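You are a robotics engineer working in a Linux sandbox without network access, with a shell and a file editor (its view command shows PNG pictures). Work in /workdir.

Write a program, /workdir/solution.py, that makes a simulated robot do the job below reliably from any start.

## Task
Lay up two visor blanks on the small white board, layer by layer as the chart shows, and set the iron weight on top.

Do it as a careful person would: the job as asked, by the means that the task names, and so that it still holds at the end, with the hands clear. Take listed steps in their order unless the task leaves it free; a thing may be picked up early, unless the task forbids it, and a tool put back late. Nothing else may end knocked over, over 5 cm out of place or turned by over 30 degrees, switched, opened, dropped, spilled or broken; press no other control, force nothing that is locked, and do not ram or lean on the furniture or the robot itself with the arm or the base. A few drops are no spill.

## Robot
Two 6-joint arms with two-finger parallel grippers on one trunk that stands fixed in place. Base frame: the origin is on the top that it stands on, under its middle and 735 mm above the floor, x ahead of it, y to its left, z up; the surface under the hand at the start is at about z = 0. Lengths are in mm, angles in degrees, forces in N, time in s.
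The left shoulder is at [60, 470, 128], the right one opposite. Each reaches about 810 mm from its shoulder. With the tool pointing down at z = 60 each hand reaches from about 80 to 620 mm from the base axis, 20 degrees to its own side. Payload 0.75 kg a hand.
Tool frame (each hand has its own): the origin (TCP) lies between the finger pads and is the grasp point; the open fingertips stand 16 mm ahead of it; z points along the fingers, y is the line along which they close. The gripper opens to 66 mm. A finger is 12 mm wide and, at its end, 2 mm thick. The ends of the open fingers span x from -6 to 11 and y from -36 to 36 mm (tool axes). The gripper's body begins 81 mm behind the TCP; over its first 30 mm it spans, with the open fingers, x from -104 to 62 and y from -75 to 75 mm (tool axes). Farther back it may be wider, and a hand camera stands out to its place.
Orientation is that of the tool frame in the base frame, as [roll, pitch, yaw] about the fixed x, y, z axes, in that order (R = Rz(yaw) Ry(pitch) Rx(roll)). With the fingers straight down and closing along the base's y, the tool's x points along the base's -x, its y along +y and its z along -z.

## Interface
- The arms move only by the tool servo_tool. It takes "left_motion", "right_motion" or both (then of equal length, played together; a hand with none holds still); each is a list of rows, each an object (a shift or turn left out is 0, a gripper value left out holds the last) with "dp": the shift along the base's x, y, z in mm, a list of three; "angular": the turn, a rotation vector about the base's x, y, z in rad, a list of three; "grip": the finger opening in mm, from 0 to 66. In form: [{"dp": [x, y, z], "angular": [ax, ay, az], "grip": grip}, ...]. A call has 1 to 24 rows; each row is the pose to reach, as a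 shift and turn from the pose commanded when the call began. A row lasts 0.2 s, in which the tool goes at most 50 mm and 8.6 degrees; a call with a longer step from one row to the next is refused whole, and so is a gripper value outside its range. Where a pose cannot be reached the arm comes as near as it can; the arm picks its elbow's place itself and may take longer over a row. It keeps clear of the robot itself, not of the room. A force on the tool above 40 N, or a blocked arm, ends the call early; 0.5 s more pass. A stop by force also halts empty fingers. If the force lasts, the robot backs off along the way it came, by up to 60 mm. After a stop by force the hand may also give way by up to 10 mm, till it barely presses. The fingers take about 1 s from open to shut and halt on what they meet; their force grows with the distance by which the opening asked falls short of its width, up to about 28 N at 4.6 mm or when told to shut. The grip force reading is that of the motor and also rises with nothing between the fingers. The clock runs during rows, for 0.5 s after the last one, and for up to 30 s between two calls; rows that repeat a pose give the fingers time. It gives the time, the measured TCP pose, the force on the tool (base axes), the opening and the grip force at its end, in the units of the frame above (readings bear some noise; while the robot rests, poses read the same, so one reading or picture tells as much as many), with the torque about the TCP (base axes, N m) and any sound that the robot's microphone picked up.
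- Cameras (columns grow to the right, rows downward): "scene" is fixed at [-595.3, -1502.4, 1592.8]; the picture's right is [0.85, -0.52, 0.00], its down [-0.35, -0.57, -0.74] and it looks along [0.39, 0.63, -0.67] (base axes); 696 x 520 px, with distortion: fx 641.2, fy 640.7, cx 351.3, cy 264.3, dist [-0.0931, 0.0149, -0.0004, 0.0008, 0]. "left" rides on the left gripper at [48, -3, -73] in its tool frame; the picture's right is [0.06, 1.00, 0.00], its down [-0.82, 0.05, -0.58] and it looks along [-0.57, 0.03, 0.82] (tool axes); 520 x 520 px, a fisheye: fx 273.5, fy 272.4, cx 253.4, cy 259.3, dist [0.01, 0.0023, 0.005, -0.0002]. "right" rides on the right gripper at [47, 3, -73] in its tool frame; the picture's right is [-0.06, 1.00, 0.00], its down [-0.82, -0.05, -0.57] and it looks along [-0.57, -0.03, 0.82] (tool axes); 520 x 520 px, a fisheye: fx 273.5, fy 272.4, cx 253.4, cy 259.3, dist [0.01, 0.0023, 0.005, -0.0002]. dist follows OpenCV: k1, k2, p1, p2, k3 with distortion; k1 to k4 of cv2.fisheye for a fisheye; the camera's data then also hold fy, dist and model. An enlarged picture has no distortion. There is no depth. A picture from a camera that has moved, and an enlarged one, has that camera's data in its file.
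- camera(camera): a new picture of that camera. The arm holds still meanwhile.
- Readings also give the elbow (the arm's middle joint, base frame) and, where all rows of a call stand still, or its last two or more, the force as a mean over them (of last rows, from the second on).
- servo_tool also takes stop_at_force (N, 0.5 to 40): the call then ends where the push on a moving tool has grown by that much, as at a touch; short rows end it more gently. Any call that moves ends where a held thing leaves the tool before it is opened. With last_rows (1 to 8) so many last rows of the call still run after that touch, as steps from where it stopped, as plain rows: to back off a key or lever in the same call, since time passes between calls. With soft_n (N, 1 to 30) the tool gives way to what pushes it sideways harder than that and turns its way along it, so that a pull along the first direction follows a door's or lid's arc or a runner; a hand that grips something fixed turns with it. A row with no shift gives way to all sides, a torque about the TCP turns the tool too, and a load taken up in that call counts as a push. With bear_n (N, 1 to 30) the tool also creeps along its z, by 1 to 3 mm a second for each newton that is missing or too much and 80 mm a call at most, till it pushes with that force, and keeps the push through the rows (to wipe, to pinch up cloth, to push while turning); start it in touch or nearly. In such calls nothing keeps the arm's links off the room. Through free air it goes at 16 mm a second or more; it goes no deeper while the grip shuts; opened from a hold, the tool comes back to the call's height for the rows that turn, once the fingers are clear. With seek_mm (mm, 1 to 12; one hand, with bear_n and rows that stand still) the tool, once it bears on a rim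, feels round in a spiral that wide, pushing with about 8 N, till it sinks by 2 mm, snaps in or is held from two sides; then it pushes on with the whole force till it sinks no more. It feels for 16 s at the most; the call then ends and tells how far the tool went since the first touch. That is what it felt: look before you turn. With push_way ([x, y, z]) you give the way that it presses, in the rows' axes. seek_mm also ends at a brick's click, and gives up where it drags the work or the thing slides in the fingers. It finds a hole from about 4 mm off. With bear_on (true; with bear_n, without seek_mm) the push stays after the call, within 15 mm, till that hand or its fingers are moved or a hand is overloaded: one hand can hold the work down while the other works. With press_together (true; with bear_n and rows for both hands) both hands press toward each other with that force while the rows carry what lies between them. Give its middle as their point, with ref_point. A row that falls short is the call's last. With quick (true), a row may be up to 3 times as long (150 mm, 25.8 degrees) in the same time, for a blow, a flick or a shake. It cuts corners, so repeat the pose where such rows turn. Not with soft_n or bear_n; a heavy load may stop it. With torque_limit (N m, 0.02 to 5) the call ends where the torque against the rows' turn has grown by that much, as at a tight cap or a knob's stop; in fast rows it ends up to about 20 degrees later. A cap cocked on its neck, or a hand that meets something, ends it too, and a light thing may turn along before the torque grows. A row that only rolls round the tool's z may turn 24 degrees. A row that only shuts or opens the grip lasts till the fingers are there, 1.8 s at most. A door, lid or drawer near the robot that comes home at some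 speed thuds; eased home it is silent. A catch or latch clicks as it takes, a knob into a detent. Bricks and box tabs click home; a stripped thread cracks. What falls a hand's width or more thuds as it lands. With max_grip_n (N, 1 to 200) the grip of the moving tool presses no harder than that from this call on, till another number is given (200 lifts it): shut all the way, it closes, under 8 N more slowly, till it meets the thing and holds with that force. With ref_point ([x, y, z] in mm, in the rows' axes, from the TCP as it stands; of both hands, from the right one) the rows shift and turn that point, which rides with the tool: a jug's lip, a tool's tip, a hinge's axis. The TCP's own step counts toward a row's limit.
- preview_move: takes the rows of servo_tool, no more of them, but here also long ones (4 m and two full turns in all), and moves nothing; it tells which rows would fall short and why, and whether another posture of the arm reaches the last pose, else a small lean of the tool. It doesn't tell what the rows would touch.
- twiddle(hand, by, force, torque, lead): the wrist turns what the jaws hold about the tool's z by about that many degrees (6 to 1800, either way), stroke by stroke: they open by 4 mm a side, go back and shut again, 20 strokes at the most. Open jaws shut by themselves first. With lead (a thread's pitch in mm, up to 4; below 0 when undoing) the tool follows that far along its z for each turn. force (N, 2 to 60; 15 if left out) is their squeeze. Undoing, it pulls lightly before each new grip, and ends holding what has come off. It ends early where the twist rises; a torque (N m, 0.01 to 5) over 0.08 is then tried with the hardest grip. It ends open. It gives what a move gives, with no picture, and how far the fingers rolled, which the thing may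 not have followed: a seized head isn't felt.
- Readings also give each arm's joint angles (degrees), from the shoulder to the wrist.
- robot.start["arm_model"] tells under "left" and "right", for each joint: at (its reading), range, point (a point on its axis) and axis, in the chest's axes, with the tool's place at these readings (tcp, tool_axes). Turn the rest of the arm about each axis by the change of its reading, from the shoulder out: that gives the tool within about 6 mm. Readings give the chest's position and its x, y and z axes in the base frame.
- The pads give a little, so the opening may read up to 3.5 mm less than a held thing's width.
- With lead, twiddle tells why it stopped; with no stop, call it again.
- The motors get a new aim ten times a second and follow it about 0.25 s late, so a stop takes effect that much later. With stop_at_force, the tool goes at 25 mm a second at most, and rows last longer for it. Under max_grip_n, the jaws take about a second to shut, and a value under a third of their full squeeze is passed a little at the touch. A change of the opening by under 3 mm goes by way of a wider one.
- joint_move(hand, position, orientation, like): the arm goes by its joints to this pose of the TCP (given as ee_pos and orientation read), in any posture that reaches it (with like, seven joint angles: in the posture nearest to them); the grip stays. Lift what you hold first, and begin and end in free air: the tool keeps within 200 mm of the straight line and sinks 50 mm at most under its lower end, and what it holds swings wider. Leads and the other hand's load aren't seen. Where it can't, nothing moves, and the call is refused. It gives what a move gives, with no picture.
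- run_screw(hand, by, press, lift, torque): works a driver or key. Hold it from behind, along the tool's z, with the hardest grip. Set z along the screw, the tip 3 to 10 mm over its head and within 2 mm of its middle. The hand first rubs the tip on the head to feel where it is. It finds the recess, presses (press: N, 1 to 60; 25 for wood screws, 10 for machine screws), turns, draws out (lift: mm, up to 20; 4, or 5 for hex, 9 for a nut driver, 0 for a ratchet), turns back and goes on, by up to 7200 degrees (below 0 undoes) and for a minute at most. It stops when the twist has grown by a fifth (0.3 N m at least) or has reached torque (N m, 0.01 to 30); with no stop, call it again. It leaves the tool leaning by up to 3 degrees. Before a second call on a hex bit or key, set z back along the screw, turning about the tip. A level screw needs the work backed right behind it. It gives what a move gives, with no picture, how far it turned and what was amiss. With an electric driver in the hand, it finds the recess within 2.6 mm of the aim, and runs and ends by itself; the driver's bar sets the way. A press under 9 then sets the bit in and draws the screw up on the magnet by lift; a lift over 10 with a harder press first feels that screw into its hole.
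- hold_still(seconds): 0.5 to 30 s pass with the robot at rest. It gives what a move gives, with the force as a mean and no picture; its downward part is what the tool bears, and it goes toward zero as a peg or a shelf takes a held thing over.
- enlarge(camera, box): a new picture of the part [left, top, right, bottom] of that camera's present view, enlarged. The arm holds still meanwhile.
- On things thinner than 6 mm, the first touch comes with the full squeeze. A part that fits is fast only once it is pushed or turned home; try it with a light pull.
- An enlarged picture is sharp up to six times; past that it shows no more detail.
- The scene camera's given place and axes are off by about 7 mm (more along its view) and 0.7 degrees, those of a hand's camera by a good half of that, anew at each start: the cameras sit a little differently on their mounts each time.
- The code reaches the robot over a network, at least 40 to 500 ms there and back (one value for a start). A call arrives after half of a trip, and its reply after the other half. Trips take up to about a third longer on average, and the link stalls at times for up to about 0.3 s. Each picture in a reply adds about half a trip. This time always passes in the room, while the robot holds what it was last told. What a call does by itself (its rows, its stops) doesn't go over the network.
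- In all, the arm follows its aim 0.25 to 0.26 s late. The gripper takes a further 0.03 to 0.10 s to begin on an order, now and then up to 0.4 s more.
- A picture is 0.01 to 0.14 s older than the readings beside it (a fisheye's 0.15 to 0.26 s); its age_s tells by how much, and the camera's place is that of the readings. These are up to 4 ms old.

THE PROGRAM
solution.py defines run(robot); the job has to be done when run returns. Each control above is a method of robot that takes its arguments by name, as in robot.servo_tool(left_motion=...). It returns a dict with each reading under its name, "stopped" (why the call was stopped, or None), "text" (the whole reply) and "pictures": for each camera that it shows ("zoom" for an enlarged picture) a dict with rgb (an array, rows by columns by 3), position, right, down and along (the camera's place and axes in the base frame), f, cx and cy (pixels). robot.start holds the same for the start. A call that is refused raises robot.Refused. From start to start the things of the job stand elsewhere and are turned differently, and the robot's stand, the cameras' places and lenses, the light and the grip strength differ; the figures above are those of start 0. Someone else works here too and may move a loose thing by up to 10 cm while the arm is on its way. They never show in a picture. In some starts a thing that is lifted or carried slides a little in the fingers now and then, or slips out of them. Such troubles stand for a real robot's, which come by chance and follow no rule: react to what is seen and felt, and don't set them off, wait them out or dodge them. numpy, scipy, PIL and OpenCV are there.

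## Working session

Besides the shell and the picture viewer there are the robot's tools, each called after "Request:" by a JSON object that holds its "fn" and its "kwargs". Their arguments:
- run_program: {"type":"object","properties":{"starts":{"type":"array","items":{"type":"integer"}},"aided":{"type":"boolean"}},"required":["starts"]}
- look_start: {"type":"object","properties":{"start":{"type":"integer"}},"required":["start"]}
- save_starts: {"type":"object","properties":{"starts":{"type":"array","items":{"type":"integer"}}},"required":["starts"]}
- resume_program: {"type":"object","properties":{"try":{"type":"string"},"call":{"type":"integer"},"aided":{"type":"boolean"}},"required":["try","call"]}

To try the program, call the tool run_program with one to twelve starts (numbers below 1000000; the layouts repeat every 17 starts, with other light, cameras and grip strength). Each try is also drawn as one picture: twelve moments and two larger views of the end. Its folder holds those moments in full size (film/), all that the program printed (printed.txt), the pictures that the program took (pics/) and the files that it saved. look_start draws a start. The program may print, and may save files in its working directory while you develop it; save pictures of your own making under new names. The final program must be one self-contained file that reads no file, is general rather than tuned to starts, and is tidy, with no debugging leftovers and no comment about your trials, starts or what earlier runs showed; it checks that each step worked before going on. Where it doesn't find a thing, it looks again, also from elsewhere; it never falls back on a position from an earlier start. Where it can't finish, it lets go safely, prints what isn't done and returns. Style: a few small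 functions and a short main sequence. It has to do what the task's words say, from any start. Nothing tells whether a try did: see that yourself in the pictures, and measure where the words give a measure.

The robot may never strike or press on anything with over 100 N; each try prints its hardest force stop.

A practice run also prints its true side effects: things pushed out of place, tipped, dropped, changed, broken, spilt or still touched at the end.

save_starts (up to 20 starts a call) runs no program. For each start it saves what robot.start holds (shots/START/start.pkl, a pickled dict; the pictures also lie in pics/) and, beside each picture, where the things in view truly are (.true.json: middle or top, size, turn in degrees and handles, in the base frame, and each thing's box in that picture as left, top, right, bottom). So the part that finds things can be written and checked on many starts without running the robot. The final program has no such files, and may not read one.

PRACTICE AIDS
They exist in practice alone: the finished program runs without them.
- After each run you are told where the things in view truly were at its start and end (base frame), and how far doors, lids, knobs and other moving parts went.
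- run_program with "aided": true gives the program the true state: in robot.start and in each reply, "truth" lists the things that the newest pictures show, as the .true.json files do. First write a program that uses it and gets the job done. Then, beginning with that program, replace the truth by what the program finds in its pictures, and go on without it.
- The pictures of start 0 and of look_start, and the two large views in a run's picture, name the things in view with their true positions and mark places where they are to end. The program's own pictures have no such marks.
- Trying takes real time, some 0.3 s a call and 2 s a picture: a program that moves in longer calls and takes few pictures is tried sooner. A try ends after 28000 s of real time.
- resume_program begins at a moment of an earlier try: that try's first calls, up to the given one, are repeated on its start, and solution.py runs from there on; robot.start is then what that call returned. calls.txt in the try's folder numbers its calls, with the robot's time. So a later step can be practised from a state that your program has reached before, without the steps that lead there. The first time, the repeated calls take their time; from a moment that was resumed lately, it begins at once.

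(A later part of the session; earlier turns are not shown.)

```bash
cd /workdir; cat src/50_plan.py src/60_do.py
```

```text
# ---------------------------------------------------------------- planning

DROOP = 8                                       # how far a sheet hangs below the line of the fingers
SPRING = 4                                      # how far it springs back towards them when it is let go
PINCH = 22                                      # the opening with which they go round its edge
SQUASHED = 12                                   # the opening at which they hold a pad
# where a sheet is pinched: cost, x, y, skew; it turns in the fingers unless they point roughly at its middle
PINCHES = [(0, 0, 41, 0), (8, 62, 42, 55), (10, 62, 42, 45), (14, 0, 43, 15), (14, 62, 42, 65), (18, 20, 41, 0), (18, 20, 43, 15),
           (25, 62, 42, 35)]
# where the other things are gripped: x and z of the fingertips, the way in which the hand may lean, the opening
HANDLES = {"fibre pad": (0, 0.5, 0, OPEN), "blue plate": (90, 6, 90, 30), "red plate": (58, 11, 90, 36), "iron weight": (0, 24, 0, 56)}


class Grip:
    """A way to hold a thing: the fingertips' place on it, the way they lean, and the hand's spin, in its frame."""

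    def __init__(self, cost, tip, way, spin, leans, width):
        self.cost, self.tip, self.way, self.spin, self.leans, self.width = cost, tip, way, spin, leans, width

    def pose(self, frame, lean, ahead=0.0, up=0.0, opened=0.0):
        """The tool pose; with the fingers opened, it is the lower one that is at the place."""
        attitude = tipped(self.way, lean) @ downward(self.spin)
        lower = shift(-3, np.sign(attitude[2, 1]) * opened / 2, -16)
        return frame @ shift(*self.tip) @ shift(*turn("z", self.way)[:2, 0] * ahead, up) @ attitude @ lower


def grips(kind):
    """All ways to hold this kind of thing, the handiest first."""
    if kind == "sheath":                        # by its raised edge, on the +y side of its frame, or by a corner of that edge
        found = [Grip(cost, (-x * end, y, 2), skew * end - 90, skew * end + flip, (45, 38, 52), PINCH)
                 for cost, x, y, skew in PINCHES for end in (1, -1)[:1 + (cost > 0)] for flip in (0, 180)]
    else:
        x, z, way, width = HANDLES[kind]
        found = [Grip(abs(lean) / 2, (x, 0, z + abs(lean) / 10), way, way + flip, (lean, lean / 2)[:1 + (kind == "fibre pad")], width)
                 for lean in (0, 10, -10, 20, -20, 30, -30, 40, -40) for flip in (0, 180)]
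    return sorted(found, key=lambda grip: grip.cost)


def lid(grip, lean):
    """Steps (ahead, up) that raise a sheet like a lid about its free edge, and then into the air."""
    free = np.max((KINDS["sheath"][2][0].corners - grip.tip[:2]) @ turn("z", grip.way)[:2, 0])
    hang = np.radians(DROOP + 90 - lean)
    return [(free * (1 - np.cos(angle)), free * np.sin(angle) + extra)
            for angle, extra in ((16 / free, 0), (0.6 * hang, 0), (hang, 0), (hang, 45))]


def pick_path(kind, grip, frame, lean):
    """The poses for taking a thing: above it, close to it, round it, and up."""
    if kind == "sheath":
        steps = [(-17, 55, OPEN), (-17, 14, OPEN), (-17, 0, PINCH), (0, 0, PINCH), (1.5, 5, PINCH), (2, 11, PINCH)] + lid(grip, lean)[1:]
        return [grip.pose(frame, lean, *step) for step in steps]
    return [grip.pose(frame, lean, up=up) for up in (80, 28, 0, 80)]


def place_path(kind, grip, frame, lean):
    """The poses for laying it down: from above to its place, and away."""
    if kind == "sheath":
        steps = lid(grip, lean)[::-1] + [(1, 14, 16), (-24, 6, 16), (-34, 70, 16)]
        return [grip.pose(frame, lean, ahead + SPRING, *rest) for ahead, *rest in steps]
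    return [grip.pose(frame, lean, up=up) for up in (60, 15, 0, 80)]


def pick_frames(thing):
    if thing.kind == "sheath":
        return [shift(z=-thing.place[2]) @ thing.frame @ turn("z", 0 if thing.pose[2, 1] > 0 else 180)]
    return alike(thing.kind, thing.pose)


def alike(kind, frame):
    """The frames in which a thing lies just the same."""
    return [frame @ turn("z", angle) for angle in range(0, 360, 30 if kind == "iron weight" else 180)]


def best_end(arm, path, kind, grip, frames):
    """The cheapest frame and lean for one end of a move, with their cost."""
    choices = [(arm.rate(path(kind, grip, frame, lean), grip.width, True) + abs(lean - grip.leans[0]) / 2, frame, lean)
               for frame in frames for lean in grip.leans]
    return min(choices, key=lambda choice: choice[0])


def plan(arms, things, goal):
    """The cheapest way to bring one of these things to the goal: thing, arm, grip, and frame and lean to pick it."""
    lowest, best = np.inf, None
    for grip, thing, arm in itertools.product(grips(things[0].kind), things, arms):
        cost = grip.cost
        if cost < lowest:
            with set_aside(thing, arm.room):
                more, frame, lean = best_end(arm, pick_path, thing.kind, grip, pick_frames(thing))
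                if cost + more < lowest:
                    cost += more + best_end(arm, place_path, thing.kind, grip, alike(thing.kind, goal))[0]
                    if cost < lowest:
                        lowest, best = cost, (thing, arm, grip, frame, lean)
    plan.cost = lowest
    return best


@contextlib.contextmanager
def set_aside(thing, room):
    """For a while the thing does not count as an obstacle."""
    room.remove(thing)
    try:
        yield
    finally:
        room.append(thing)


# the chart, from the bottom up: kind, place along the board, turn on it, and the height above it at which to let go
LAYERS = [("sheath", 0, 0, 0), ("fibre pad", -33, 90, 8), ("fibre pad", 33, 90, 8), ("sheath", 0, 0, 16), ("blue plate", 0, 0, 18),
          ("sheath", 0, 0, 22), ("fibre pad", -33, 90, 30), ("fibre pad", 33, 90, 30), ("sheath", 0, 0, 38), ("red plate", 0, 0, 38),
          ("iron weight", 0, 0, 40)]


def goal_of(board, layer):
    _, along, angle, height = layer
    return board.frame @ shift(along, 0, board.parts[0].high + height) @ turn("z", angle)


# ---------------------------------------------------------------- finding again

def refit(view, thing):
    """Bring a thing's place up to date from a picture; tells whether it was there."""
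    fitted, share, _ = trace([view], thing)
    note_fit(view, thing, fitted, share)
    if share > 0.45:
        thing.pose = fitted.pose
    return share > 0.45


def still_there(view, thing):
    """Whether the edges of a thing that are in sight show where they should."""
    (points, *_), clear = match(view, thing, 6)
    note_still(view, thing, len(points), clear)
    return len(points) >= 0.55 * clear


def find(arm, thing, heights=(0,)):
    """Look for a thing where it should be, then around there from other sides, then all over the table."""
    others = [other for other in arm.room if other.kind == thing.kind and other is not thing]
    views = [arm.look_at(thing.place, 250)]
    if views[0] and refit(views[0], thing):
        return
    for reach, sights in ((170, [(*thing.place, 330, 0, 25, way) for way in (90, -90)]), (620, None)):
        views += [arm.look_at(np.array(sight[:3]), *sight[3:]) for sight in sights] if sights else photograph([arm, arm.other], overview)
        views = [view for view in views if view]
        roughs = [rough for z in heights for rough in search(views, Thing(thing.kind, shift(*thing.place[:2], z)), reach)[:5]
                  if all(norm(rough.place - other.place) > 20 for other in others)]
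        traced = [trace([view for view in views if steep(view, rough)], rough, 6 * (len(heights) > 1)) for rough in roughs]
        fitted, share, _ = max(traced, key=lambda found: found[1], default=(None, 0, None))
        if share > 0.5:
            thing.pose = fitted.pose
            return
    raise Trouble("the %s cannot be found" % thing.kind)


def find_board(arm, board):
    """Find the board again; what has been laid on it has gone along."""
    before = board.pose
    find(arm, board)
    board.pose = min(alike(board.kind, board.pose), key=lambda pose: norm(pose[:3, 0] - before[:3, 0]))
    for thing in arm.room:
        if thing.laid:
            thing.pose = board.pose @ inverse(before) @ thing.pose
    arm.park()


# ---------------------------------------------------------------- handling

def take(arm, thing, grip, frame, lean):
    """Grip a thing, after a close look at it, and lift it."""
    above, near = pick_path(thing.kind, grip, frame, lean)[:2]
    arm.travel(arm.joints(above), grip=OPEN)
    arm.glide([near])
    frame = inverse(thing.pose) @ frame
    if not refit(arm.look(), thing):
        raise Trouble("the %s has been moved" % thing.kind)
    frame = thing.pose @ frame
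    path = pick_path(thing.kind, grip, frame, lean)[2:]
    arm.reach(path.pop(0), grip=grip.width)
    if thing.kind == "sheath":                  # the lower finger only ever moves forward, so that the edge stays on it
        arm.reach(path.pop(0))
        note("under", arm)
        arm.glide([path.pop(0)], 1.8)
        arm.glide([path.pop(0)], 1.0, grip=0)
        held = inverse(grip.pose(frame, 90 + DROOP)) @ frame
    else:
        note("down", arm)
        held = inverse(arm.pose) @ frame
    arm.grip(SQUASHED if thing.kind == "fibre pad" else 0, 8)
    note("shut", arm)
    if arm.width < 1:
        raise Trouble("the %s was missed" % thing.kind)
    body = thing.parts[0]
    arm.load = np.c_[apply(held, body.rim(np.arange(8) / 8 * len(body.corners))[0]), np.full(8, 5)]
    arm.glide(path, 8)
    note("up", arm)


def put(arm, thing, grip, board, layer):
    """Bring the held thing to its place on the board, if that still stands where it stood, and let go."""
    near = 3 if thing.kind == "sheath" else 1
    for sure in (False, True):
        _, frame, lean = best_end(arm, place_path, thing.kind, grip, alike(thing.kind, goal_of(board, layer)))
        path = place_path(thing.kind, grip, frame, lean)
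        arm.travel(arm.joints(path[0]), 30)
        arm.glide(path[1:near + 1], 7)
        if sure or still_there(arm.look(), board):
            break
        arm.glide(path[near - 1::-1], 7)
        arm.park()
        find_board(arm.other, board)
    arm.reach(path[3 if thing.kind == "sheath" else 2])
    note("set", arm)
    thing.pose, arm.load = frame, arm.load[:0]
    if thing.kind == "sheath":
        arm.glide([path[4]], 1.5, grip=16)
        arm.glide([path[5]], 3)
    else:
        arm.grip(grip.width, 6)
    arm.glide(path[-1:])


def push(arms, sheet, goal):
    """Push a sheet by an edge, along the axis on which it is farthest from its goal; returns the arm that did it."""
    way = 90 * round(heading(-apply(inverse(goal), sheet.place)) / 90)
    frame, half = goal @ turn("z", way), 50 if way % 180 else 70
    short = -apply(inverse(frame), sheet.place)[0]
    steps = ((-short - 14, 70), (-short - 14, 15), (-short - 14, 0), (0, 0), (-10, 3), (-10, 70))
    choices = [(arm, [Grip(0, (-half - 6, 0, 0), 0, spin, (0,), 28).pose(frame, 0, *step) for step in steps]) for arm in arms for spin in (0, 180)]
    with set_aside(sheet, arms[0].room):
        arm, path = min(choices, key=lambda choice: choice[0].rate([shift(z=12) @ pose for pose in choice[1]], 28, True))
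    arm.travel(arm.joints(path[0]), grip=28)
    arm.glide([path[1]])
    arm.reach(path[2])
    note("behind", arm)
    arm.glide(path[3:5], 5)
    note("pushed", arm)
    arm.glide(path[5:])
    sheet.pose = shift(*frame[:3, 0] * short) @ sheet.pose
    return arm


def free_places(sheets, room):
    """Pairs of a sheet and a place on its batten from which another one has been taken."""
    return [(sheet, batten.pose) for sheet in sheets for batten in room
            if batten.kind == "batten" and abs(apply(inverse(sheet.frame), batten.place)[1]) < 25
            and all(norm(other.place - batten.place) > 100 for other in room if other.kind == "sheath")]


def back_off(arm, thing):
    """Open the hand and draw it back; a thing that it had lifted is to be sought below."""
    if len(arm.load):
        thing.pose = shift(*apply(arm.pose, arm.load[:, :3]).mean(0)[:2]) @ turn("z", thing.yaw)
    arm.load = arm.load[:0]
    arm.grip(max(arm.width, PINCH))
    for step in (arm.pose @ shift(z=-20), shift(z=50) @ arm.pose @ shift(z=-20)):
        with contextlib.suppress(Trouble):
            arm.glide([step], 6)


def bring(arms, things, board, layer):
    """Move one of these things towards its place on the board; returns it, and the arm that moved it."""
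    kind, room, goal = layer[0], arms[0].room, goal_of(board, layer)
    if kind == "sheath" and things[0].place[2] > 12:
        return things[0], push(arms, things[0], goal)
    chosen = plan(arms, things, goal)
    if chosen is None and kind == "sheath":     # where the chart is in the hand's way, the sheet goes along its batten first
        for sheet, place in free_places(things, room)[:1]:
            return sheet, push(arms, sheet, place)
    if chosen is None:
        raise Trouble("no %s can be brought to the board" % kind)
    thing, arm, grip, frame, lean = chosen
    note_plan(0, *chosen)
    with set_aside(thing, room):
        try:
            take(arm, thing, grip, frame, lean)
            put(arm, thing, grip, board, layer)
        except Trouble as trouble:
            print("Trying again:", trouble)
            back_off(arm, thing)
    return thing, arm


def lies_at(thing, goal, within):
    """Whether a thing is within so many mm and degrees of its goal."""
    off = inverse(goal) @ thing.pose
    return norm(off[:2, 3]) < within and (thing.kind == "iron weight" or abs(wrap(heading(off[:, 0]), 180)) < within)


def lay(arms, board, layer):
    """Lay one layer of the chart, and make sure that it lies right."""
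    kind = layer[0]
    things = [thing for thing in arms[0].room if thing.kind == kind and not thing.laid]
    for attempt in range(7):
        for arm in arms:
            arm.park()
        thing, arm = bring(arms, things, board, layer)
        goal = goal_of(board, layer)
        find(arm, thing, (0, 16, goal[2, 3]))
        note_goal(arm, thing, goal)
        if lies_at(thing, goal, (15 if kind == "fibre pad" else 10) + attempt):     # a pad's ragged edge is seen less exactly
            thing.laid = True
            return
        things = [thing]
    raise Trouble("the %s does not come to lie right" % kind)
```

```bash
cd /workdir; cat src/30_see.py src/40_survey.py
```

```text
# ---------------------------------------------------------------- seeing

# one open finger as the hand camera sees it: its back, the two corners of its tip, its gripping face
FINGER = np.array([[16.1, 49.4, -22.0], [8.4, 33.1, 16.0], [-1.9, 33.1, 16.0], [-22.1, 38.3, -45.0]])
# colour cues, from the logarithms of red, green and blue
CUES = {"white": lambda *rgb: np.min(rgb, 0), "iron": lambda *rgb: np.maximum(-np.max(rgb, 0) - 0.4 * np.ptp(rgb, axis=0), -0.15),
        "tan": lambda r, g, b: g - b, "brown": lambda r, g, b: np.minimum(g - b, 0.4 - r).clip(0, 0.45),
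        "blue": lambda r, g, b: b - r, "red": lambda r, g, b: r - 2 * g + b}


def camera_pose(picture):
    pose = shift(*picture["position"])
    pose[:3, :3] = Rotation.from_matrix(np.c_[picture["right"], picture["down"], picture["along"]]).as_matrix()
    return pose


class View:
    """A hand camera's picture with the joint readings that belong to it."""

    def __init__(self, arm, picture):
        self.arm, self.lens, self.reading, self.width = arm, picture, arm.reading.copy(), arm.width
        self.colours, self.cues = np.log(cv2.GaussianBlur(picture["rgb"].astype(np.float32), (0, 0), 0.8) + 4), {}

    @property
    def tool(self):
        return self.arm.tool(self.reading + self.arm.offset)

    @property
    def pose(self):
        return self.tool @ self.arm.mount

    def project(self, points, camera=None):
        x, y, z = apply(inverse(self.pose if camera is None else camera), points).T
        radial = np.hypot(x, y) + 1e-9
        angle = np.arctan2(radial, z)
        scale = angle * np.polyval([*self.lens["dist"][3::-1], 1], np.minimum(angle, 1.5) ** 2) / radial
        return np.stack([self.lens["f"] * scale * x + self.lens["cx"], self.lens["fy"] * scale * y + self.lens["cy"]], -1)

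    def across(self, points, along, outward, camera=None):
        """Where points on an edge show, and the unit direction there that crosses the edge outward."""
        pixels = self.project(points, camera)
        normal = (self.project(points + along, camera) - pixels) @ [[0, -1], [1, 0]]
        normal *= np.sign(np.sum((self.project(points + outward, camera) - pixels) * normal, 1))[:, None]
        return pixels, normal / (norm(normal, axis=1)[:, None] + 1e-12)

    def misfit(self, points, pixels, normal, camera=None):
        return np.sum((self.project(points, camera) - pixels) * normal, 1)

    def hidden(self):
        """Where the fingers, the hand or the rim of the lens are in the way."""
        lens = self.lens
        rim, fingers = np.ones(lens["rgb"].shape[:2], np.uint8), np.zeros(lens["rgb"].shape[:2], np.uint8)
        cv2.circle(rim, (int(lens["cx"]), int(lens["cy"])), int(1.06 * lens["f"]), 0, -1)
        rim[int(lens["cy"] + 0.6 * lens["f"]):] = 1
        for side in (1, -1):
            shape = (FINGER - [0, (OPEN - self.width) / 2, 0]) * [1, side, 1]
            edge = self.project(np.vstack([np.linspace(a, b, 6) for a, b in zip(shape, shape[1:])]), self.arm.mount)
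            beyond = lens["cx"] + 400 * side
            cv2.fillPoly(fingers, [np.vstack([[beyond, edge[0, 1]], edge, [edge[-1, 0], 600], [beyond, 600]]).astype(np.int32)], 1)
        return rim | cv2.dilate(fingers, np.ones((11, 11), np.uint8))

    def cue(self, name):
        """A colour cue, counted from the grey of the table, NaN where it is hidden."""
        if name not in self.cues:
            colours = np.where(self.hidden()[..., None], np.nan, self.colours)
            sample = colours[::8, ::8].reshape(-1, 3)
            sample = sample[np.isfinite(sample[:, 0])]
            grey = np.argsort(np.ptp(sample, axis=1))[:len(sample) // 3]
            self.cues[name] = CUES[name](*(colours - np.median(sample[grey], 0)).transpose(2, 0, 1)).astype(np.float32)
        return self.cues[name]


def from_above(views, cue, x, y, height):
    """A cue on a level grid, blended from the pictures; the near and steep ones count most."""
    total = weights = 0
    points = np.stack([x, y, np.full(x.shape, height)], -1)
    for view in views:
        pixels = view.project(points.reshape(-1, 3)).astype(np.float32).reshape(*x.shape, 2)
        values = cv2.remap(view.cue(cue), pixels, None, cv2.INTER_LINEAR, borderValue=np.nan)
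        ray = view.pose[:3, 3] - points
        weight = np.isfinite(values) * ray[..., 2].clip(0) ** 6 / norm(ray, axis=-1) ** 8
        total, weights = total + weight * np.nan_to_num(values), weights + weight
    return total / np.where(weights > 0, weights, np.nan)


def search(views, like, reach, yaws=range(0, 180, 5), cell=4.0, blur=8):
    """Places within reach of a thing where the pictures show its outline, the best first."""
    body = like.parts[0]
    points, ways = body.rim(np.arange(0.5, 28) / 28 * len(body.corners))
    probes = np.vstack([points - blur * ways, points + blur * ways, points[7:14] * [1, 0, 1]]) - [0, 0, (body.high - body.low) / 2]
    border, cells = int(norm(probes, axis=1).max() / cell) + 2, 2 * int(reach / cell) + 1
    axis = (np.arange(cells + 2 * border) - (cells // 2 + border)) * cell
    x, y = np.meshgrid(like.place[0] + axis, like.place[1] + axis, indexing="ij")
    level = functools.cache(lambda k: from_above(views, like.cue, x, y, k * cell).astype(np.float32))
    scores = []
    for yaw in yaws:
        spots = np.round(apply(like.put(0, 0, yaw).pose, probes) / cell).astype(int) + [border, border, 0]
        inner, outer, middle = np.split(np.array([level(k)[i:i + cells, j:j + cells] for i, j, k in spots]), [28, 56])
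        sides = np.nan_to_num(np.clip((inner - outer) / like.step, -1, 1), nan=0.35).reshape(4, -1, cells, cells).mean(1)
        if like.kind == "chart":                # only a strip along its foot is sought
            sides = sides[[0, 2, 3]]
        if like.kind == "iron weight":          # one side may merge with a shadow
            sides = np.sort(sides, 0)[1:]
        if like.kind == "sheath":               # two pads in a row have its outline, but a gap between them
            sides[0] = np.fmin(sides[0], 1.6 - (np.fmax.reduce(middle) - np.fmin.reduce(middle)) / like.step)
        scores.append((sides.mean(0) + sides.min(0)) / 2)
    best, found = cv2.blur(np.max(scores, 0), (3, 3)), []
    while best.max() > 0.5:
        i, j = np.unravel_index(best.argmax(), best.shape)
        found.append(like.put(x[i + border, 0], y[0, j + border], yaws[np.argmax([score[i, j] for score in scores])]))
        found[-1].score = best.max()
        cv2.circle(best, (int(j), int(i)), int(0.8 * np.ptp(body.corners, axis=0).min() / cell), 0, -1)
    return found


def edges(image, pixels, across, span, least):
    """From each pixel, look across the outline for the place where the image steps down."""
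    offsets = np.arange(-span - 2, span + 2.1, 0.5)
    line = pixels[:, None] + offsets[:, None] * across[:, None]
    values = map_coordinates(image, [line[..., 1], line[..., 0]], order=1, cval=np.nan)
    steps = np.nan_to_num(values[:, :-4] - values[:, 4:])
    best = np.argmax(steps * (1 - 0.4 * (offsets[2:-2] / span) ** 2), 1).clip(1, steps.shape[1] - 2)
    before, peak, after = (steps[np.arange(len(pixels)), best + d] for d in (-1, 0, 1))
    fine = np.clip((before - after) / np.minimum(before - 2 * peak + after, -1e-6), -2, 2) / 4
    clear = np.isfinite(values[:, len(offsets) // 2])
    return pixels + (offsets[best + 2] + fine)[:, None] * across, clear, clear & (peak > least)


def match(view, thing, span):
    """Pair points of a thing's outline with edges in the picture; also tells how many points were in plain sight."""
    camera = view.pose
    points, ways = thing.outline(camera[:3, 3])
    places, outward = apply(thing.pose, points), ways @ thing.pose[:3, :3].T
    pixels, normal = view.across(places, np.cross(thing.pose[:3, 2], outward), outward)
    scale = np.clip(300 / norm(places - camera[:3, 3], axis=1), 1, 4)[:, None]      # near edges look coarser
    pixels, clear, good = edges(view.cue(thing.cue), pixels, normal * scale, span, 0.25 * thing.step)
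    if view.width < 5:                          # a held sheet is bent near the fingers
        clear &= (norm(places - view.tool[:3, 3], axis=1) > 60) & (np.sum((camera[:3, 3] - places) * outward, 1) < 0)
    return tuple(part[good & clear] for part in (points, pixels, normal / scale)), clear.sum()


def trace(views, thing, slack=0.0):
    """Fit a thing's outline to the pictures' edges; slack is how far its slope may be off, in degrees.

    Returns the fitted thing, the share of the outline that fits, and the sightings (view, matched edges)."""
    fitted, change, spread = thing, np.zeros(6), np.array([20, 20, 3 * slack, slack, slack, 10]) + 0.01
    for span in (14, 8, 4, 3):
        matched = [match(view, fitted, span) for view in views]
        seen = [(view, matches) for view, (matches, _) in zip(views, matched)]
        fit = least_squares(lambda c: np.r_[misfits(thing.pose @ twist(c), seen), c / spread],
                            change, loss="cauchy", f_scale=max(span / 4, 0.8), x_scale=spread, xtol=1e-4)
        fitted, change = Thing(thing.kind, thing.pose @ twist(fit.x)), fit.x
    return fitted, np.sum(np.abs(fit.fun[:-6]) < thing.roughness) / max(sum(count for _, count in matched), 10), seen


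def misfits(pose, seen):
    return np.concatenate([view.misfit(apply(pose, points), *rest) for view, (points, *rest) in seen] + [[]])


def fit_mount(arm, views):
    """Find where the camera really sits on the hand, from the open fingers in the mean of many pictures."""
    image, view = -np.log(np.mean([np.exp(view.colours.max(2)) for view in views], 0)), views[0]
    ends = [(shape[i], shape[i + 1], side) for side in (1, -1) for shape in [FINGER * [1, side, 1]] for i in range(3)]
    points = np.vstack([np.linspace(a, b, 14)[2:-2] for a, b, _ in ends])
    along = np.repeat([(b - a) / norm(b - a) for a, b, _ in ends], 10, axis=0)
    outward = 0.05 * (points - np.repeat([[5, 43 * side, -5] for _, _, side in ends], 10, axis=0))
    change = np.zeros(3)
    for span in (40, 25, 12, 5, 3):
        pixels, normal = view.across(points, along, outward, shift(*change) @ arm.mount)
        pixels, _, good = edges(image, pixels, normal, span, 0.1)
        fit = least_squares(lambda c: np.r_[view.misfit(points, pixels, normal, shift(*c) @ arm.mount)[good], c / 5],
                            change, loss="cauchy", f_scale=max(span / 5, 0.8))
        change = fit.x
    arm.mount = shift(*change) @ arm.mount
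    return view, (points[good], pixels[good], normal[good])


# ---------------------------------------------------------------- the survey

NEEDED = {"white board": 1, "sheath": 4, "fibre pad": 4, "blue plate": 1, "red plate": 1, "iron weight": 1, "chart": 1}
CRISP = ("white board", "sheath", "blue plate", "red plate")    # their edges are sharp enough to calibrate on
# where the left hand looks (the right one at the mirror image): x, y, z, distance, spin, lean
SIGHTS = [(400, 250, 0, 390, 30, 0), (400, 430, 0, 390, -30, 0), (190, 470, 0, 370, 10, 0), (170, 250, 0, 390, 60, 0),
          (230, 70, 0, 400, -30, 15), (250, -60, 0, 420, 20, 30), (560, 60, 100, 400, 0, 60), (410, 0, 0, 360, 40, 25)]


def candidates(views, kind, middle, reach):
    """Whatever looks like this kind of thing in the pictures and lies clear of the robot, the likeliest first."""
    if kind == "chart":
        feet = search(views, Thing(kind, shift(*middle)), reach, range(-120, -59, 2), 5.0, 14)
        return [Thing(kind, foot.pose @ shift(y=-5) @ turn("x", 63)) for foot in feet if foot.place[0] > 300]
    like = Thing(kind, shift(*middle, 5 * (kind == "sheath")))
    return [thing for thing in search(views, like, reach, [0] if kind == "iron weight" else range(0, 180, 5))
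            if thing.place[0] > 30 and all(fixed.distance(thing.place) > 15 for fixed in views[0].arm.room if fixed.cue is None)]


def likeliest(views, kinds):
    return [thing for kind in kinds for thing in candidates(views, kind, (350, 0), 620)[:NEEDED[kind]]]


def steep(view, thing):
    return norm(thing.place - view.pose[:3, 3]) < 1.6 * view.pose[2, 3]


def gather(views):
    """The crisp things that the pictures show one by one, each with its sightings (view, matched edges)."""
    seen = {}
    for view, kind in itertools.product(views, CRISP):
        for rough in candidates([view], kind, apply(view.pose, [0, -170, 250])[:2], 300):
            same = [thing for thing in seen if thing.kind == kind and norm(thing.place - rough.place) < 65]
            if same:
                rough = rough.put(*rough.place[:2], same[0].yaw + wrap(rough.yaw - same[0].yaw, 180))
            _, share, sighting = trace([view], rough, 8 if kind == "sheath" else 4)
            if share > 0.65 and steep(view, rough):
                seen.setdefault(same[0] if same else rough, []).extend(sighting)
    return seen


def sightings(views, thing):
    traced = [trace([view], thing, 3 if thing.kind == "sheath" else 0.7) for view in views if steep(view, thing)]
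    return [sighting[0] for _, share, sighting in traced if share > 0.65]


def adjust(arms, seen, fingers):
    """Fit the joint offsets, the camera mounts and the things' poses to all sightings; returns the share that fits."""
    starts = [(arm.offset, arm.mount) for arm in arms], [thing.pose for thing in seen]
    spread = np.concatenate([[1.2, 1.2, 1.2, 4, 1.2, 4, 4, 4, 4, 0.3, 0.3, 0.3]] * len(arms)
                            + [[99, 99, 5, 9, 9, 99] if thing.kind == "sheath" else [99, 99, 0, 0, 0, 99] for thing in seen])

    def misfit(free):
        values = np.zeros(len(spread))
        values[spread > 0] = free
        values = iter(values.reshape(-1, 6))
        for arm, (offset, mount) in zip(arms, starts[0]):
            arm.offset, arm.mount = offset + next(values), mount @ twist(next(values))
        for thing, pose in zip(seen, starts[1]):
            thing.pose = pose @ twist(next(values))
        return np.concatenate([misfits(thing.pose, seen[thing]) for thing in seen]
                              + [view.misfit(*matches, view.arm.mount) for view, matches in fingers] + [free / spread[spread > 0]])

    free = np.zeros(np.sum(spread > 0))
    for loss, scale in (("soft_l1", 4), ("cauchy", 1)):
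        free = least_squares(misfit, free, loss=loss, f_scale=scale, ftol=1e-3).x
    return np.mean(np.abs(misfit(free)) < 2)


def photograph(arms, sights):
    """Let one arm after the other look at its sights, and park it."""
    views = []
    for arm in arms:
        arm.other.park()
        views += [arm.look_at(np.array(sight[:3], float), *sight[3:]) for sight in sights(arm)]
    arms[-1].park()
    return [view for view in views if view]


def overview(arm, dx=0, dy=0):
    return [(x + dx, -arm.sign * (y + dy), z, far, arm.sign * spin, lean) for x, y, z, far, spin, lean in SIGHTS]


def close_sights(arm, things):
    """Near views, from different sides, of the things that this arm can calibrate itself on."""
    sights = []
    for thing in things:
        if thing.kind == "white board":
            sights += [(*thing.place, 250, arm.sign * spin, lean, arm.sign * way) for spin, lean, way in ((70, 30, 70), (-70, 30, -70), (0, 0, 0))]
        elif thing.place[1] * arm.sign < 0:
            sights.append((*thing.place, 200, 80 * (-1) ** len(sights), 25, 130 * (-1) ** (len(sights) // 2)))
    return sights


def survey(arms, room):
    """Find all things, and learn from them how far the joints and cameras are off their readings."""
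    for dx, dy in ((0, 0), (-50, 80), (50, -80)):
        room[:] = [fixed for fixed in room if fixed.cue is None] + [Thing("unseen", shift())]
        views = photograph(arms, lambda arm: overview(arm, dx, dy))
        room.pop()
        fingers = [fit_mount(arm, [view for view in views if view.arm is arm]) for arm in arms]
        adjust(arms, gather(views), fingers)
        things = likeliest(views, NEEDED)
        if len(things) < sum(NEEDED.values()):
            continue
        room += things
        room[0].pose[1, 3] = max(room[0].place[1], max(thing.place[1] for thing in things) + 220)
        crisp = [thing for thing in things if thing.kind in CRISP]
        views += photograph(arms[::-1], lambda arm: close_sights(arm, crisp))
        seen = {thing: sightings(views, thing) for thing in crisp}
        if adjust(arms, seen, fingers) > 0.85 and all(seen.values()):
            others = likeliest(views, [kind for kind in NEEDED if kind not in CRISP])
            room[-len(things):] = crisp + others
            if len(crisp + others) == len(things):
                room += [Thing("batten", pick_frames(thing)[0]) for thing in crisp if thing.kind == "sheath"]
                return
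    raise Trouble("not all things were found")


def set_up(robot):
    """The two arms, and the room that they know of before they have looked."""
    room = []
    arms = [Arm(robot, side, room) for side in ("left", "right")]
    arms[0].other, arms[1].other = arms[::-1]
    room += [Thing("wall", shift(y=arms[0].shoulder[1] + 115)), Thing("wall", shift(x=740) @ turn("z", -90)), Thing("post", shift())]
    room += [Thing("arm base", shift(*arm.shoulder[:2])) for arm in arms]
    return arms, room
```

```bash
cd /workdir; cat dev.py exp_full.py build.py core.py t9.py tl.py cl.py ed.py
```

```text
# ======== development harness ========
import pickle, time, traceback
np.set_printoptions(precision=1, suppress=True, linewidth=200)
_out = []
def log(*a):
    if not _out: _out.append(open('dev.txt', 'w'))
    _out[0].write(' '.join(str(x) for x in a) + '\n'); _out[0].flush()
class Recorder:
    def __init__(s, robot):
        s.robot, s.start, s.Refused, s.calls, s.truth = robot, robot.start, robot.Refused, [], robot.start.get('truth')
    def __getattr__(s, name):
        def call(**kw):
            rep = getattr(s.robot, name)(**kw)
            small = dict(rep, pictures={k: {a: b for a, b in p.items() if a != 'rgb'} for k, p in (rep.get('pictures') or {}).items()})
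            s.calls.append(dict(name=name, kw=kw, rep=small, aims=[a.aim.copy() for a in s.__dict__.get('arms', [])]))
            if rep.get('truth'): s.truth = rep['truth']
            if rep.get('stopped') or 'out of reach' in rep['text'] or 'leant' in rep['text']: log('   !! call', len(s.calls), rep.get('stopped'), rep['text'][:130].split(chr(10))[0])
            return rep
        return call
    def save(s, **more):
        pickle.dump(dict(start=s.start, calls=s.calls, **more), open('rec.pkl', 'wb'))
NAMES={'white board':'small white board','sheath':'sheath piece','fibre pad':'fibre pad','blue plate':'blue parting plate','red plate':'red press plate','iron weight':'iron weight','chart':'layer chart'}
def true_things(truth):
    out=[]
    for t in truth:
        k={v:k for k,v in NAMES.items()}.get(t['name'])
        if k is None: continue
        if k in('sheath','fibre pad'):
            C=np.array(t.get('own_corners',t['corners'])); c=C.mean(0)
            a=(C[1]-C[0]+C[2]-C[3])/2; b=(C[2]-C[1]+C[3]-C[0])/2
            if norm(a)<norm(b): a,b=b,a
            a/=norm(a); n=np.cross(a,b); n*=np.sign(n[2])/norm(n)
            P=shift(*(c-n*(1 if k=='sheath' else 3))); P[:3,:3]=np.c_[a,np.cross(n,a),n]
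        elif k=='chart': P=shift(*t['centre'][:2])@turn('z',t['yaw'])@shift(0,-96)@turn('x',63.2)
        else: P=shift(*t['centre'][:2],t['foot_top_z'][0])@turn('z',t['yaw'])
        out.append(Thing(k,P))
    return out
def compare(things, truth):
    T = true_things(truth); out = []
    for t in things:
        c = [u for u in T if u.kind == t.kind]
        if c:
            u = min(c, key=lambda u: norm(u.place - t.place))
            out.append('%s %s %.1f' % (t.kind[:6], t.place - u.place, wrap(t.yaw - u.yaw, 180)))
    return ' | '.join(out)
def setup(robot):
    arms, room = set_up(robot); robot.arms = arms
    return arms, room
def freeze(arms, room, **more):
    return dict(arms=[{k: v for k, v in a.__dict__.items() if k not in ('robot', 'room', 'other')} for a in arms], room=[(t.kind, t.pose) for t in room], laid=[t.laid for t in room], **more)
def thaw(robot, state):
    room = [Thing(k, p) for k, p in state['room']]; arms = [Arm.__new__(Arm) for _ in range(2)]
    for a, d, o in zip(arms, state['arms'], arms[::-1]): a.__dict__.update(d, robot=robot, room=room, other=o)
    for t, l in zip(room, state.get('laid', [])): t.laid = l
    if not any(t.kind == 'batten' for t in room): room += [Thing('batten', pick_frames(t)[0]) for t in room if t.kind == 'sheath']
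    robot.arms = arms
    return arms, room
def zoom(robot, view, P, half=50):
    u, v = np.clip(view.project(np.array([P], float))[0], half, 520 - half)
    return robot.enlarge(camera=view.arm.side, box=[int(u - half), int(v - half), int(u + half), int(v + half)])
def show(robot, name='sheath', near=None):
    for t in robot.truth:
        if name in t['name'] and (near is None or norm(np.subtract(t['centre'][:2], near[:2])) < 110):
            log('   TRUTH', t['name'], t['centre'])
print = log
def note(tag, arm):
    robot = arm.robot; rep = [c for c in robot.calls if c['name'] == 'servo_tool'][-1]['rep']
    log('  ', tag, len(robot.calls), 'tip', apply(arm.pose, [3, 0, 16]), 'w', arm.width, rep.get(arm.side + '_wrist_force'), rep.get(arm.side + '_grip_force'), bite(arm) if tag == 'up' and 1 < arm.width < 3 and robot.truth else '')
def note_fit(view, thing, fitted, share):
    robot = view.arm.robot; d = inverse(thing.pose) @ fitted.pose
    log('   fit', len(robot.calls), thing.kind, '%.2f' % share, 'moved', d[:2, 3], '%.1f' % heading(d[:, 0]), 'err', compare([fitted], robot.truth or []))
def note_plan(index, thing, arm, grip, frame, lean):
    log(index, thing.kind, arm.side, thing.place, grip.tip, grip.way, grip.spin, lean)
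def note_goal(arm, thing, goal):
    d = inverse(goal) @ thing.pose
    log('   SEEN', d[:3, 3], '%.1f' % wrap(heading(d[:, 0]), 180), 'TRUE', off_goal(arm.robot, thing.kind, goal) if arm.robot.truth else '')
def off_goal(robot, kind, goal):
    c = [u for u in true_things(robot.truth) if u.kind == kind]
    if not c: return 'unseen'
    u = min(c, key=lambda u: norm((u.place - goal[:3, 3]) * [1, 1, 8])); d = inverse(goal) @ u.pose
    return 'off goal %s yaw %.1f tilt %.1f' % (d[:3, 3], wrap(heading(d[:, 0]), 180), np.degrees(np.arccos(d[2, 2])))
def in_hand(arm, kind='sheath'):
    u = min((t for t in arm.robot.truth if t['name'] == NAMES[kind]), key=lambda t: norm(t['centre'] - arm.pose[:3, 3]))
    return str(apply(inverse(arm.pose), u['own_corners'] if 'own_corners' in u else [u['centre']]).round().tolist())
def bite(arm):
    arm.look()
    u = min((t for t in arm.robot.truth if t['name'] == NAMES['sheath']), key=lambda t: norm(t['centre'] - apply(arm.pose, [0, 0, 60])))
    C = apply(inverse(arm.pose), u['own_corners']); out = []
    for x in (-2, 3, 8):
        P = [a + (b - a) * (x - a[0]) / (b[0] - a[0]) for a, b in zip(C, np.roll(C, 1, 0)) if (a[0] - x) * (b[0] - x) < 0]
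        out.append(16 - min(p[2] for p in P) if P else np.nan)
    return '%s c%s' % (np.round(out), u['centre'])
def note_still(view, thing, n, clear):
    log('   still', len(view.arm.robot.calls), thing.kind, n, clear)
def run(robot):
    robot = Recorder(robot); states = []; base = STATE['call'] if STATE else 0
    try:
        if STATE: arms, room = thaw(robot, STATE)
        else:
            arms, room = setup(robot)
            for arm in arms: arm.wake()
            survey(arms, room); log(len(robot.calls), compare(room, robot.start.get('truth') or []))
        board = [t for t in room if t.kind == 'white board'][0]
        for index in range((STATE or {}).get('index', 0), len(LAYERS)):
            states.append(freeze(arms, room, call=base + len(robot.calls), index=index))
            log("LAYER", index); lay(arms, board, LAYERS[index])
        for arm in arms: arm.park()
        log('DONE')
    except Exception:
        log(traceback.format_exc())
    robot.save(states=states)
import sys, glob, pickle, base64
src=''.join(open(f).read() for f in sorted(glob.glob('/workdir/src/*.py')))
if len(sys.argv)>1 and sys.argv[1]=='final':
    open('/workdir/solution.py','w').write(src); sys.exit()
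src+=open('/workdir/dev.py').read()
if len(sys.argv)>1:
    R=pickle.load(open(f'/workdir/runs/{sys.argv[1]}/rec.pkl','rb'))
    st=R['states'][int(sys.argv[2])] if len(sys.argv)>2 else R['state']; print('resume at call',st['call'])
    src+='import base64\nSTATE = pickle.loads(base64.b64decode(%r))\n'%base64.b64encode(pickle.dumps(st))
else: src+='STATE = None\n'
open('/workdir/solution.py','w').write(src+open('/workdir/exp.py').read())
compile(open('/workdir/solution.py').read(),'s','exec')
import glob as _g
for _f in sorted(_g.glob('/workdir/src/*.py')): exec(compile(open(_f).read(), _f, 'exec'))
import pickle, json
np.set_printoptions(precision=2, suppress=True, linewidth=200)
class Fake:
    def __init__(s, st): s.start = st
def start(s):
    st=pickle.load(open(f'/workdir/shots/{s}/start.pkl','rb'))
    st['truth']=json.load(open(f'/workdir/shots/{s}/pics/000_scene.true.json'))['things']
    return st
def overlay(view, things, sc=1, im=None, col=(0,255,0)):
    if im is None: im=cv2.resize(view.lens['rgb'][:,:,::-1],None,fx=sc,fy=sc,interpolation=cv2.INTER_CUBIC)
    for t in things:
        for p in view.project(apply(t.pose,t.outline(12)[0])): cv2.circle(im,tuple(np.round(((p+.5)*sc-.5)*16).astype(int)),14,col,-1,cv2.LINE_AA,4)
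    return im
def grid(ims, cols, size=None, out='/workdir/view/m.png'):
    if size: ims=[cv2.resize(i,(size,int(size*i.shape[0]/i.shape[1])),interpolation=cv2.INTER_AREA) for i in ims]
    ims=list(ims)+[ims[0]*0]*(-len(ims)%cols)
    cv2.imwrite(out,np.vstack([np.hstack(ims[r:r+cols]) for r in range(0,len(ims),cols)]))
NAMES={'white board':'small white board','sheath':'sheath piece','fibre pad':'fibre pad','blue plate':'blue parting plate','red plate':'red press plate','iron weight':'iron weight','chart':'layer chart'}
def overlay(view, things, sc=1, im=None, col=(0,255,0)):
    if im is None: im=cv2.resize(view.lens['rgb'][:,:,::-1],None,fx=sc,fy=sc,interpolation=cv2.INTER_CUBIC)
    for t in things:
        for p in view.project(apply(t.pose,t.outline(view.pose[:3,3])[0])): cv2.circle(im,tuple(np.round(((p+.5)*sc-.5)*16).astype(int)),14,col,-1,cv2.LINE_AA,4)
    return im
def true_things(truth):
    out=[]
    for t in truth:
        k={v:k for k,v in NAMES.items()}.get(t['name'])
        if k is None: continue
        if k in('sheath','fibre pad'):
            C=np.array(t.get('own_corners',t['corners'])); c=C.mean(0)
            a=(C[1]-C[0]+C[2]-C[3])/2; b=(C[2]-C[1]+C[3]-C[0])/2
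            if norm(a)<norm(b): a,b=b,a
            a/=norm(a); n=np.cross(a,b); n*=np.sign(n[2])/norm(n)
            P=shift(*(c-n*(1 if k=='sheath' else 3))); P[:3,:3]=np.c_[a,np.cross(n,a),n]
        elif k=='chart': P=shift(*t['centre'][:2])@turn('z',t['yaw'])@shift(0,-96)@turn('x',63.2)
        else: P=shift(*t['centre'][:2],t['foot_top_z'][0])@turn('z',t['yaw'])
        out.append(Thing(k,P))
    return out
def load(run):
    log=pickle.load(open(f'/workdir/runs/{run}/log.pkl','rb')); st=log[-1]['rep']
    arms={s:Arm(Fake(st),s,[]) for s in ('left','right')}; V=[]
    for e in log[:-1]:
        a=arms[e['side']]; a.note(e['last']); v=View(a,e['rep']['pictures'][e['side']]); v.truth=e['rep']['truth']; V.append(v)
    return st,arms,V
exec(open('/workdir/dev.py').read().replace('np.set_printoptions','#'))
import builtins; log=print=builtins.print
def rec(run):
    R=pickle.load(open(f'/workdir/runs/{run}/rec.pkl','rb'))
    files=sorted(_g.glob(f'/workdir/runs/{run}/pics/*.png'),key=lambda f:int(f.split('/')[-1].split('_')[0])); n=sum(len(c['rep']['pictures']) for c in R['calls']); it=iter(files[len(files)-n:])
    for c in R['calls']:
        for k,p in c['rep']['pictures'].items(): p['file']=next(it)
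    return R
def views_of(R):
    arms,room=setup(Fake(R['start'])); V=[]
    for i,c in enumerate(R['calls']):
        if c['name']=='camera' and c['kw']['camera']!='scene':
            a=arms[c['kw']['camera']=='right']; p=c['rep']['pictures'][a.side]; p['rgb']=cv2.imread(p['file'])[:,:,::-1]
            v=View(a,p); v.call=i+1; v.truth=c['rep'].get('truth'); V.append(v)
        elif 'left_joint angles' in c['rep']:
            for a in arms: a.note(c['rep'])
    return arms,room,V
exec(open('/workdir/core.py').read())
import sys,time
only=[a for a in sys.argv[1:] if not a.isdigit()]
for s in ([int(a) for a in sys.argv[1:] if a.isdigit()] or range(17)):
    st=start(s); arms,room=set_up(Fake(st)); T=true_things(st['truth']); room+=T+[Thing('batten',pick_frames(t)[0]) for t in T if t.kind=='sheath']
    room[0].pose[1,3]=max(room[0].place[1],max(t.place[1] for t in T)+220)
    for a in arms: a.reading=PARKED.copy()
    board=[t for t in T if t.kind=='white board'][0]; free=list(T); out=[]; t0=time.time(); y0=min(u['centre'][1] for u in st['truth'] if 'sheath' in u['name'])
    for i,layer in enumerate(LAYERS):
        k=layer[0]; g=goal_of(board,layer); c=[t for t in free if t.kind==k]
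        if only and k[0] not in only[0]: t=c[0]; free.remove(t); t.pose=g; continue
        p=plan(arms,c,g)
        if p is None and k=='sheath':
            for t in c:
                B=[b for b in room if b.kind=='batten' and abs(b.place[0]-t.place[0])<25 and all(norm(o.place-b.place)>100 for o in T if o.kind=='sheath')]
                if B: t.pose=t.put(*B[0].place[:2],t.yaw).pose; out.append('SLIDE'); break
            p=plan(arms,c,g)
        if p is None: out.append(k[0]+':NONE'); t=c[0]
        else:
            t,a,gr,fr,ln=p
            out.append('%s:%s%d'%(k[0],a.side[0].upper(),plan.cost)+('(%d,%d x%d k%d /%d)'%(t.place[0]>320,t.place[1]>y0+80,gr.tip[0],gr.way+90,ln) if k=='sheath' else '/%d'%ln))
        free.remove(t); t.pose=g
    print(s,board.place[:2].round(),round(board.yaw),' '.join(out),'%.0fs'%(time.time()-t0),flush=True)
# timeline of true moves: tl.py RUN [from] [to] [kind]
import pickle,sys,numpy as np
R=pickle.load(open(f'/workdir/runs/{sys.argv[1]}/rec.pkl','rb')); a=int(sys.argv[2]) if len(sys.argv)>2 else 0; b=int(sys.argv[3]) if len(sys.argv)>3 else 9999
known={}
for t in R['start']['truth']: known.setdefault(t['name'],[]).append(t['centre'])
for i,c in enumerate(R['calls']):
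    if c['name']!='camera': continue
    out=[]
    for t in c['rep'].get('truth') or []:
        K=known.setdefault(t['name'],[])
        if not any(np.abs(np.subtract(k,t['centre'])).max()<=2 for k in K):
            K.append(t['centre']); out.append('%s %s'%(t['name'].split()[-2 if 'plate' not in t['name'] else 0],[int(x) for x in t['centre']])+(' y%d'%t['yaw'] if 'plate' in t['name'] else '')+(' tilt%s'%t['tilt'] if t.get('tilt') else ''))
    if out and a<=i+1<=b: print(i+1,' | '.join(out))
# list calls: cl.py RUN from to
import pickle,sys,numpy as np
R=pickle.load(open(f'/workdir/runs/{sys.argv[1]}/rec.pkl','rb'))
for i in range(int(sys.argv[2])-1,min(int(sys.argv[3]),len(R['calls']))):
    c=R['calls'][i]; kw=c['kw']; r=c['rep']
    if c['name']!='servo_tool': print(i+1,c['name']); continue
    s='left' if 'left_motion' in kw else 'right'; rows=kw[s+'_motion']
    print(i+1,s[0],len(rows),np.round(rows[-1]['dp'],1),rows[-1].get('grip'),{k:v for k,v in kw.items() if 'motion' not in k},'->',r['t'],r[s+'_ee_pos'],r[s+'_wrist_force'],r[s+'_grip_width'],r[s+'_grip_force'],(r['stopped'] or '')[:40])
def sub(f,a,b):
    f='/workdir/'+f; s=open(f).read(); assert s.count(a)==1,(f,s.count(a),a); open(f,'w').write(s.replace(a,b))
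```

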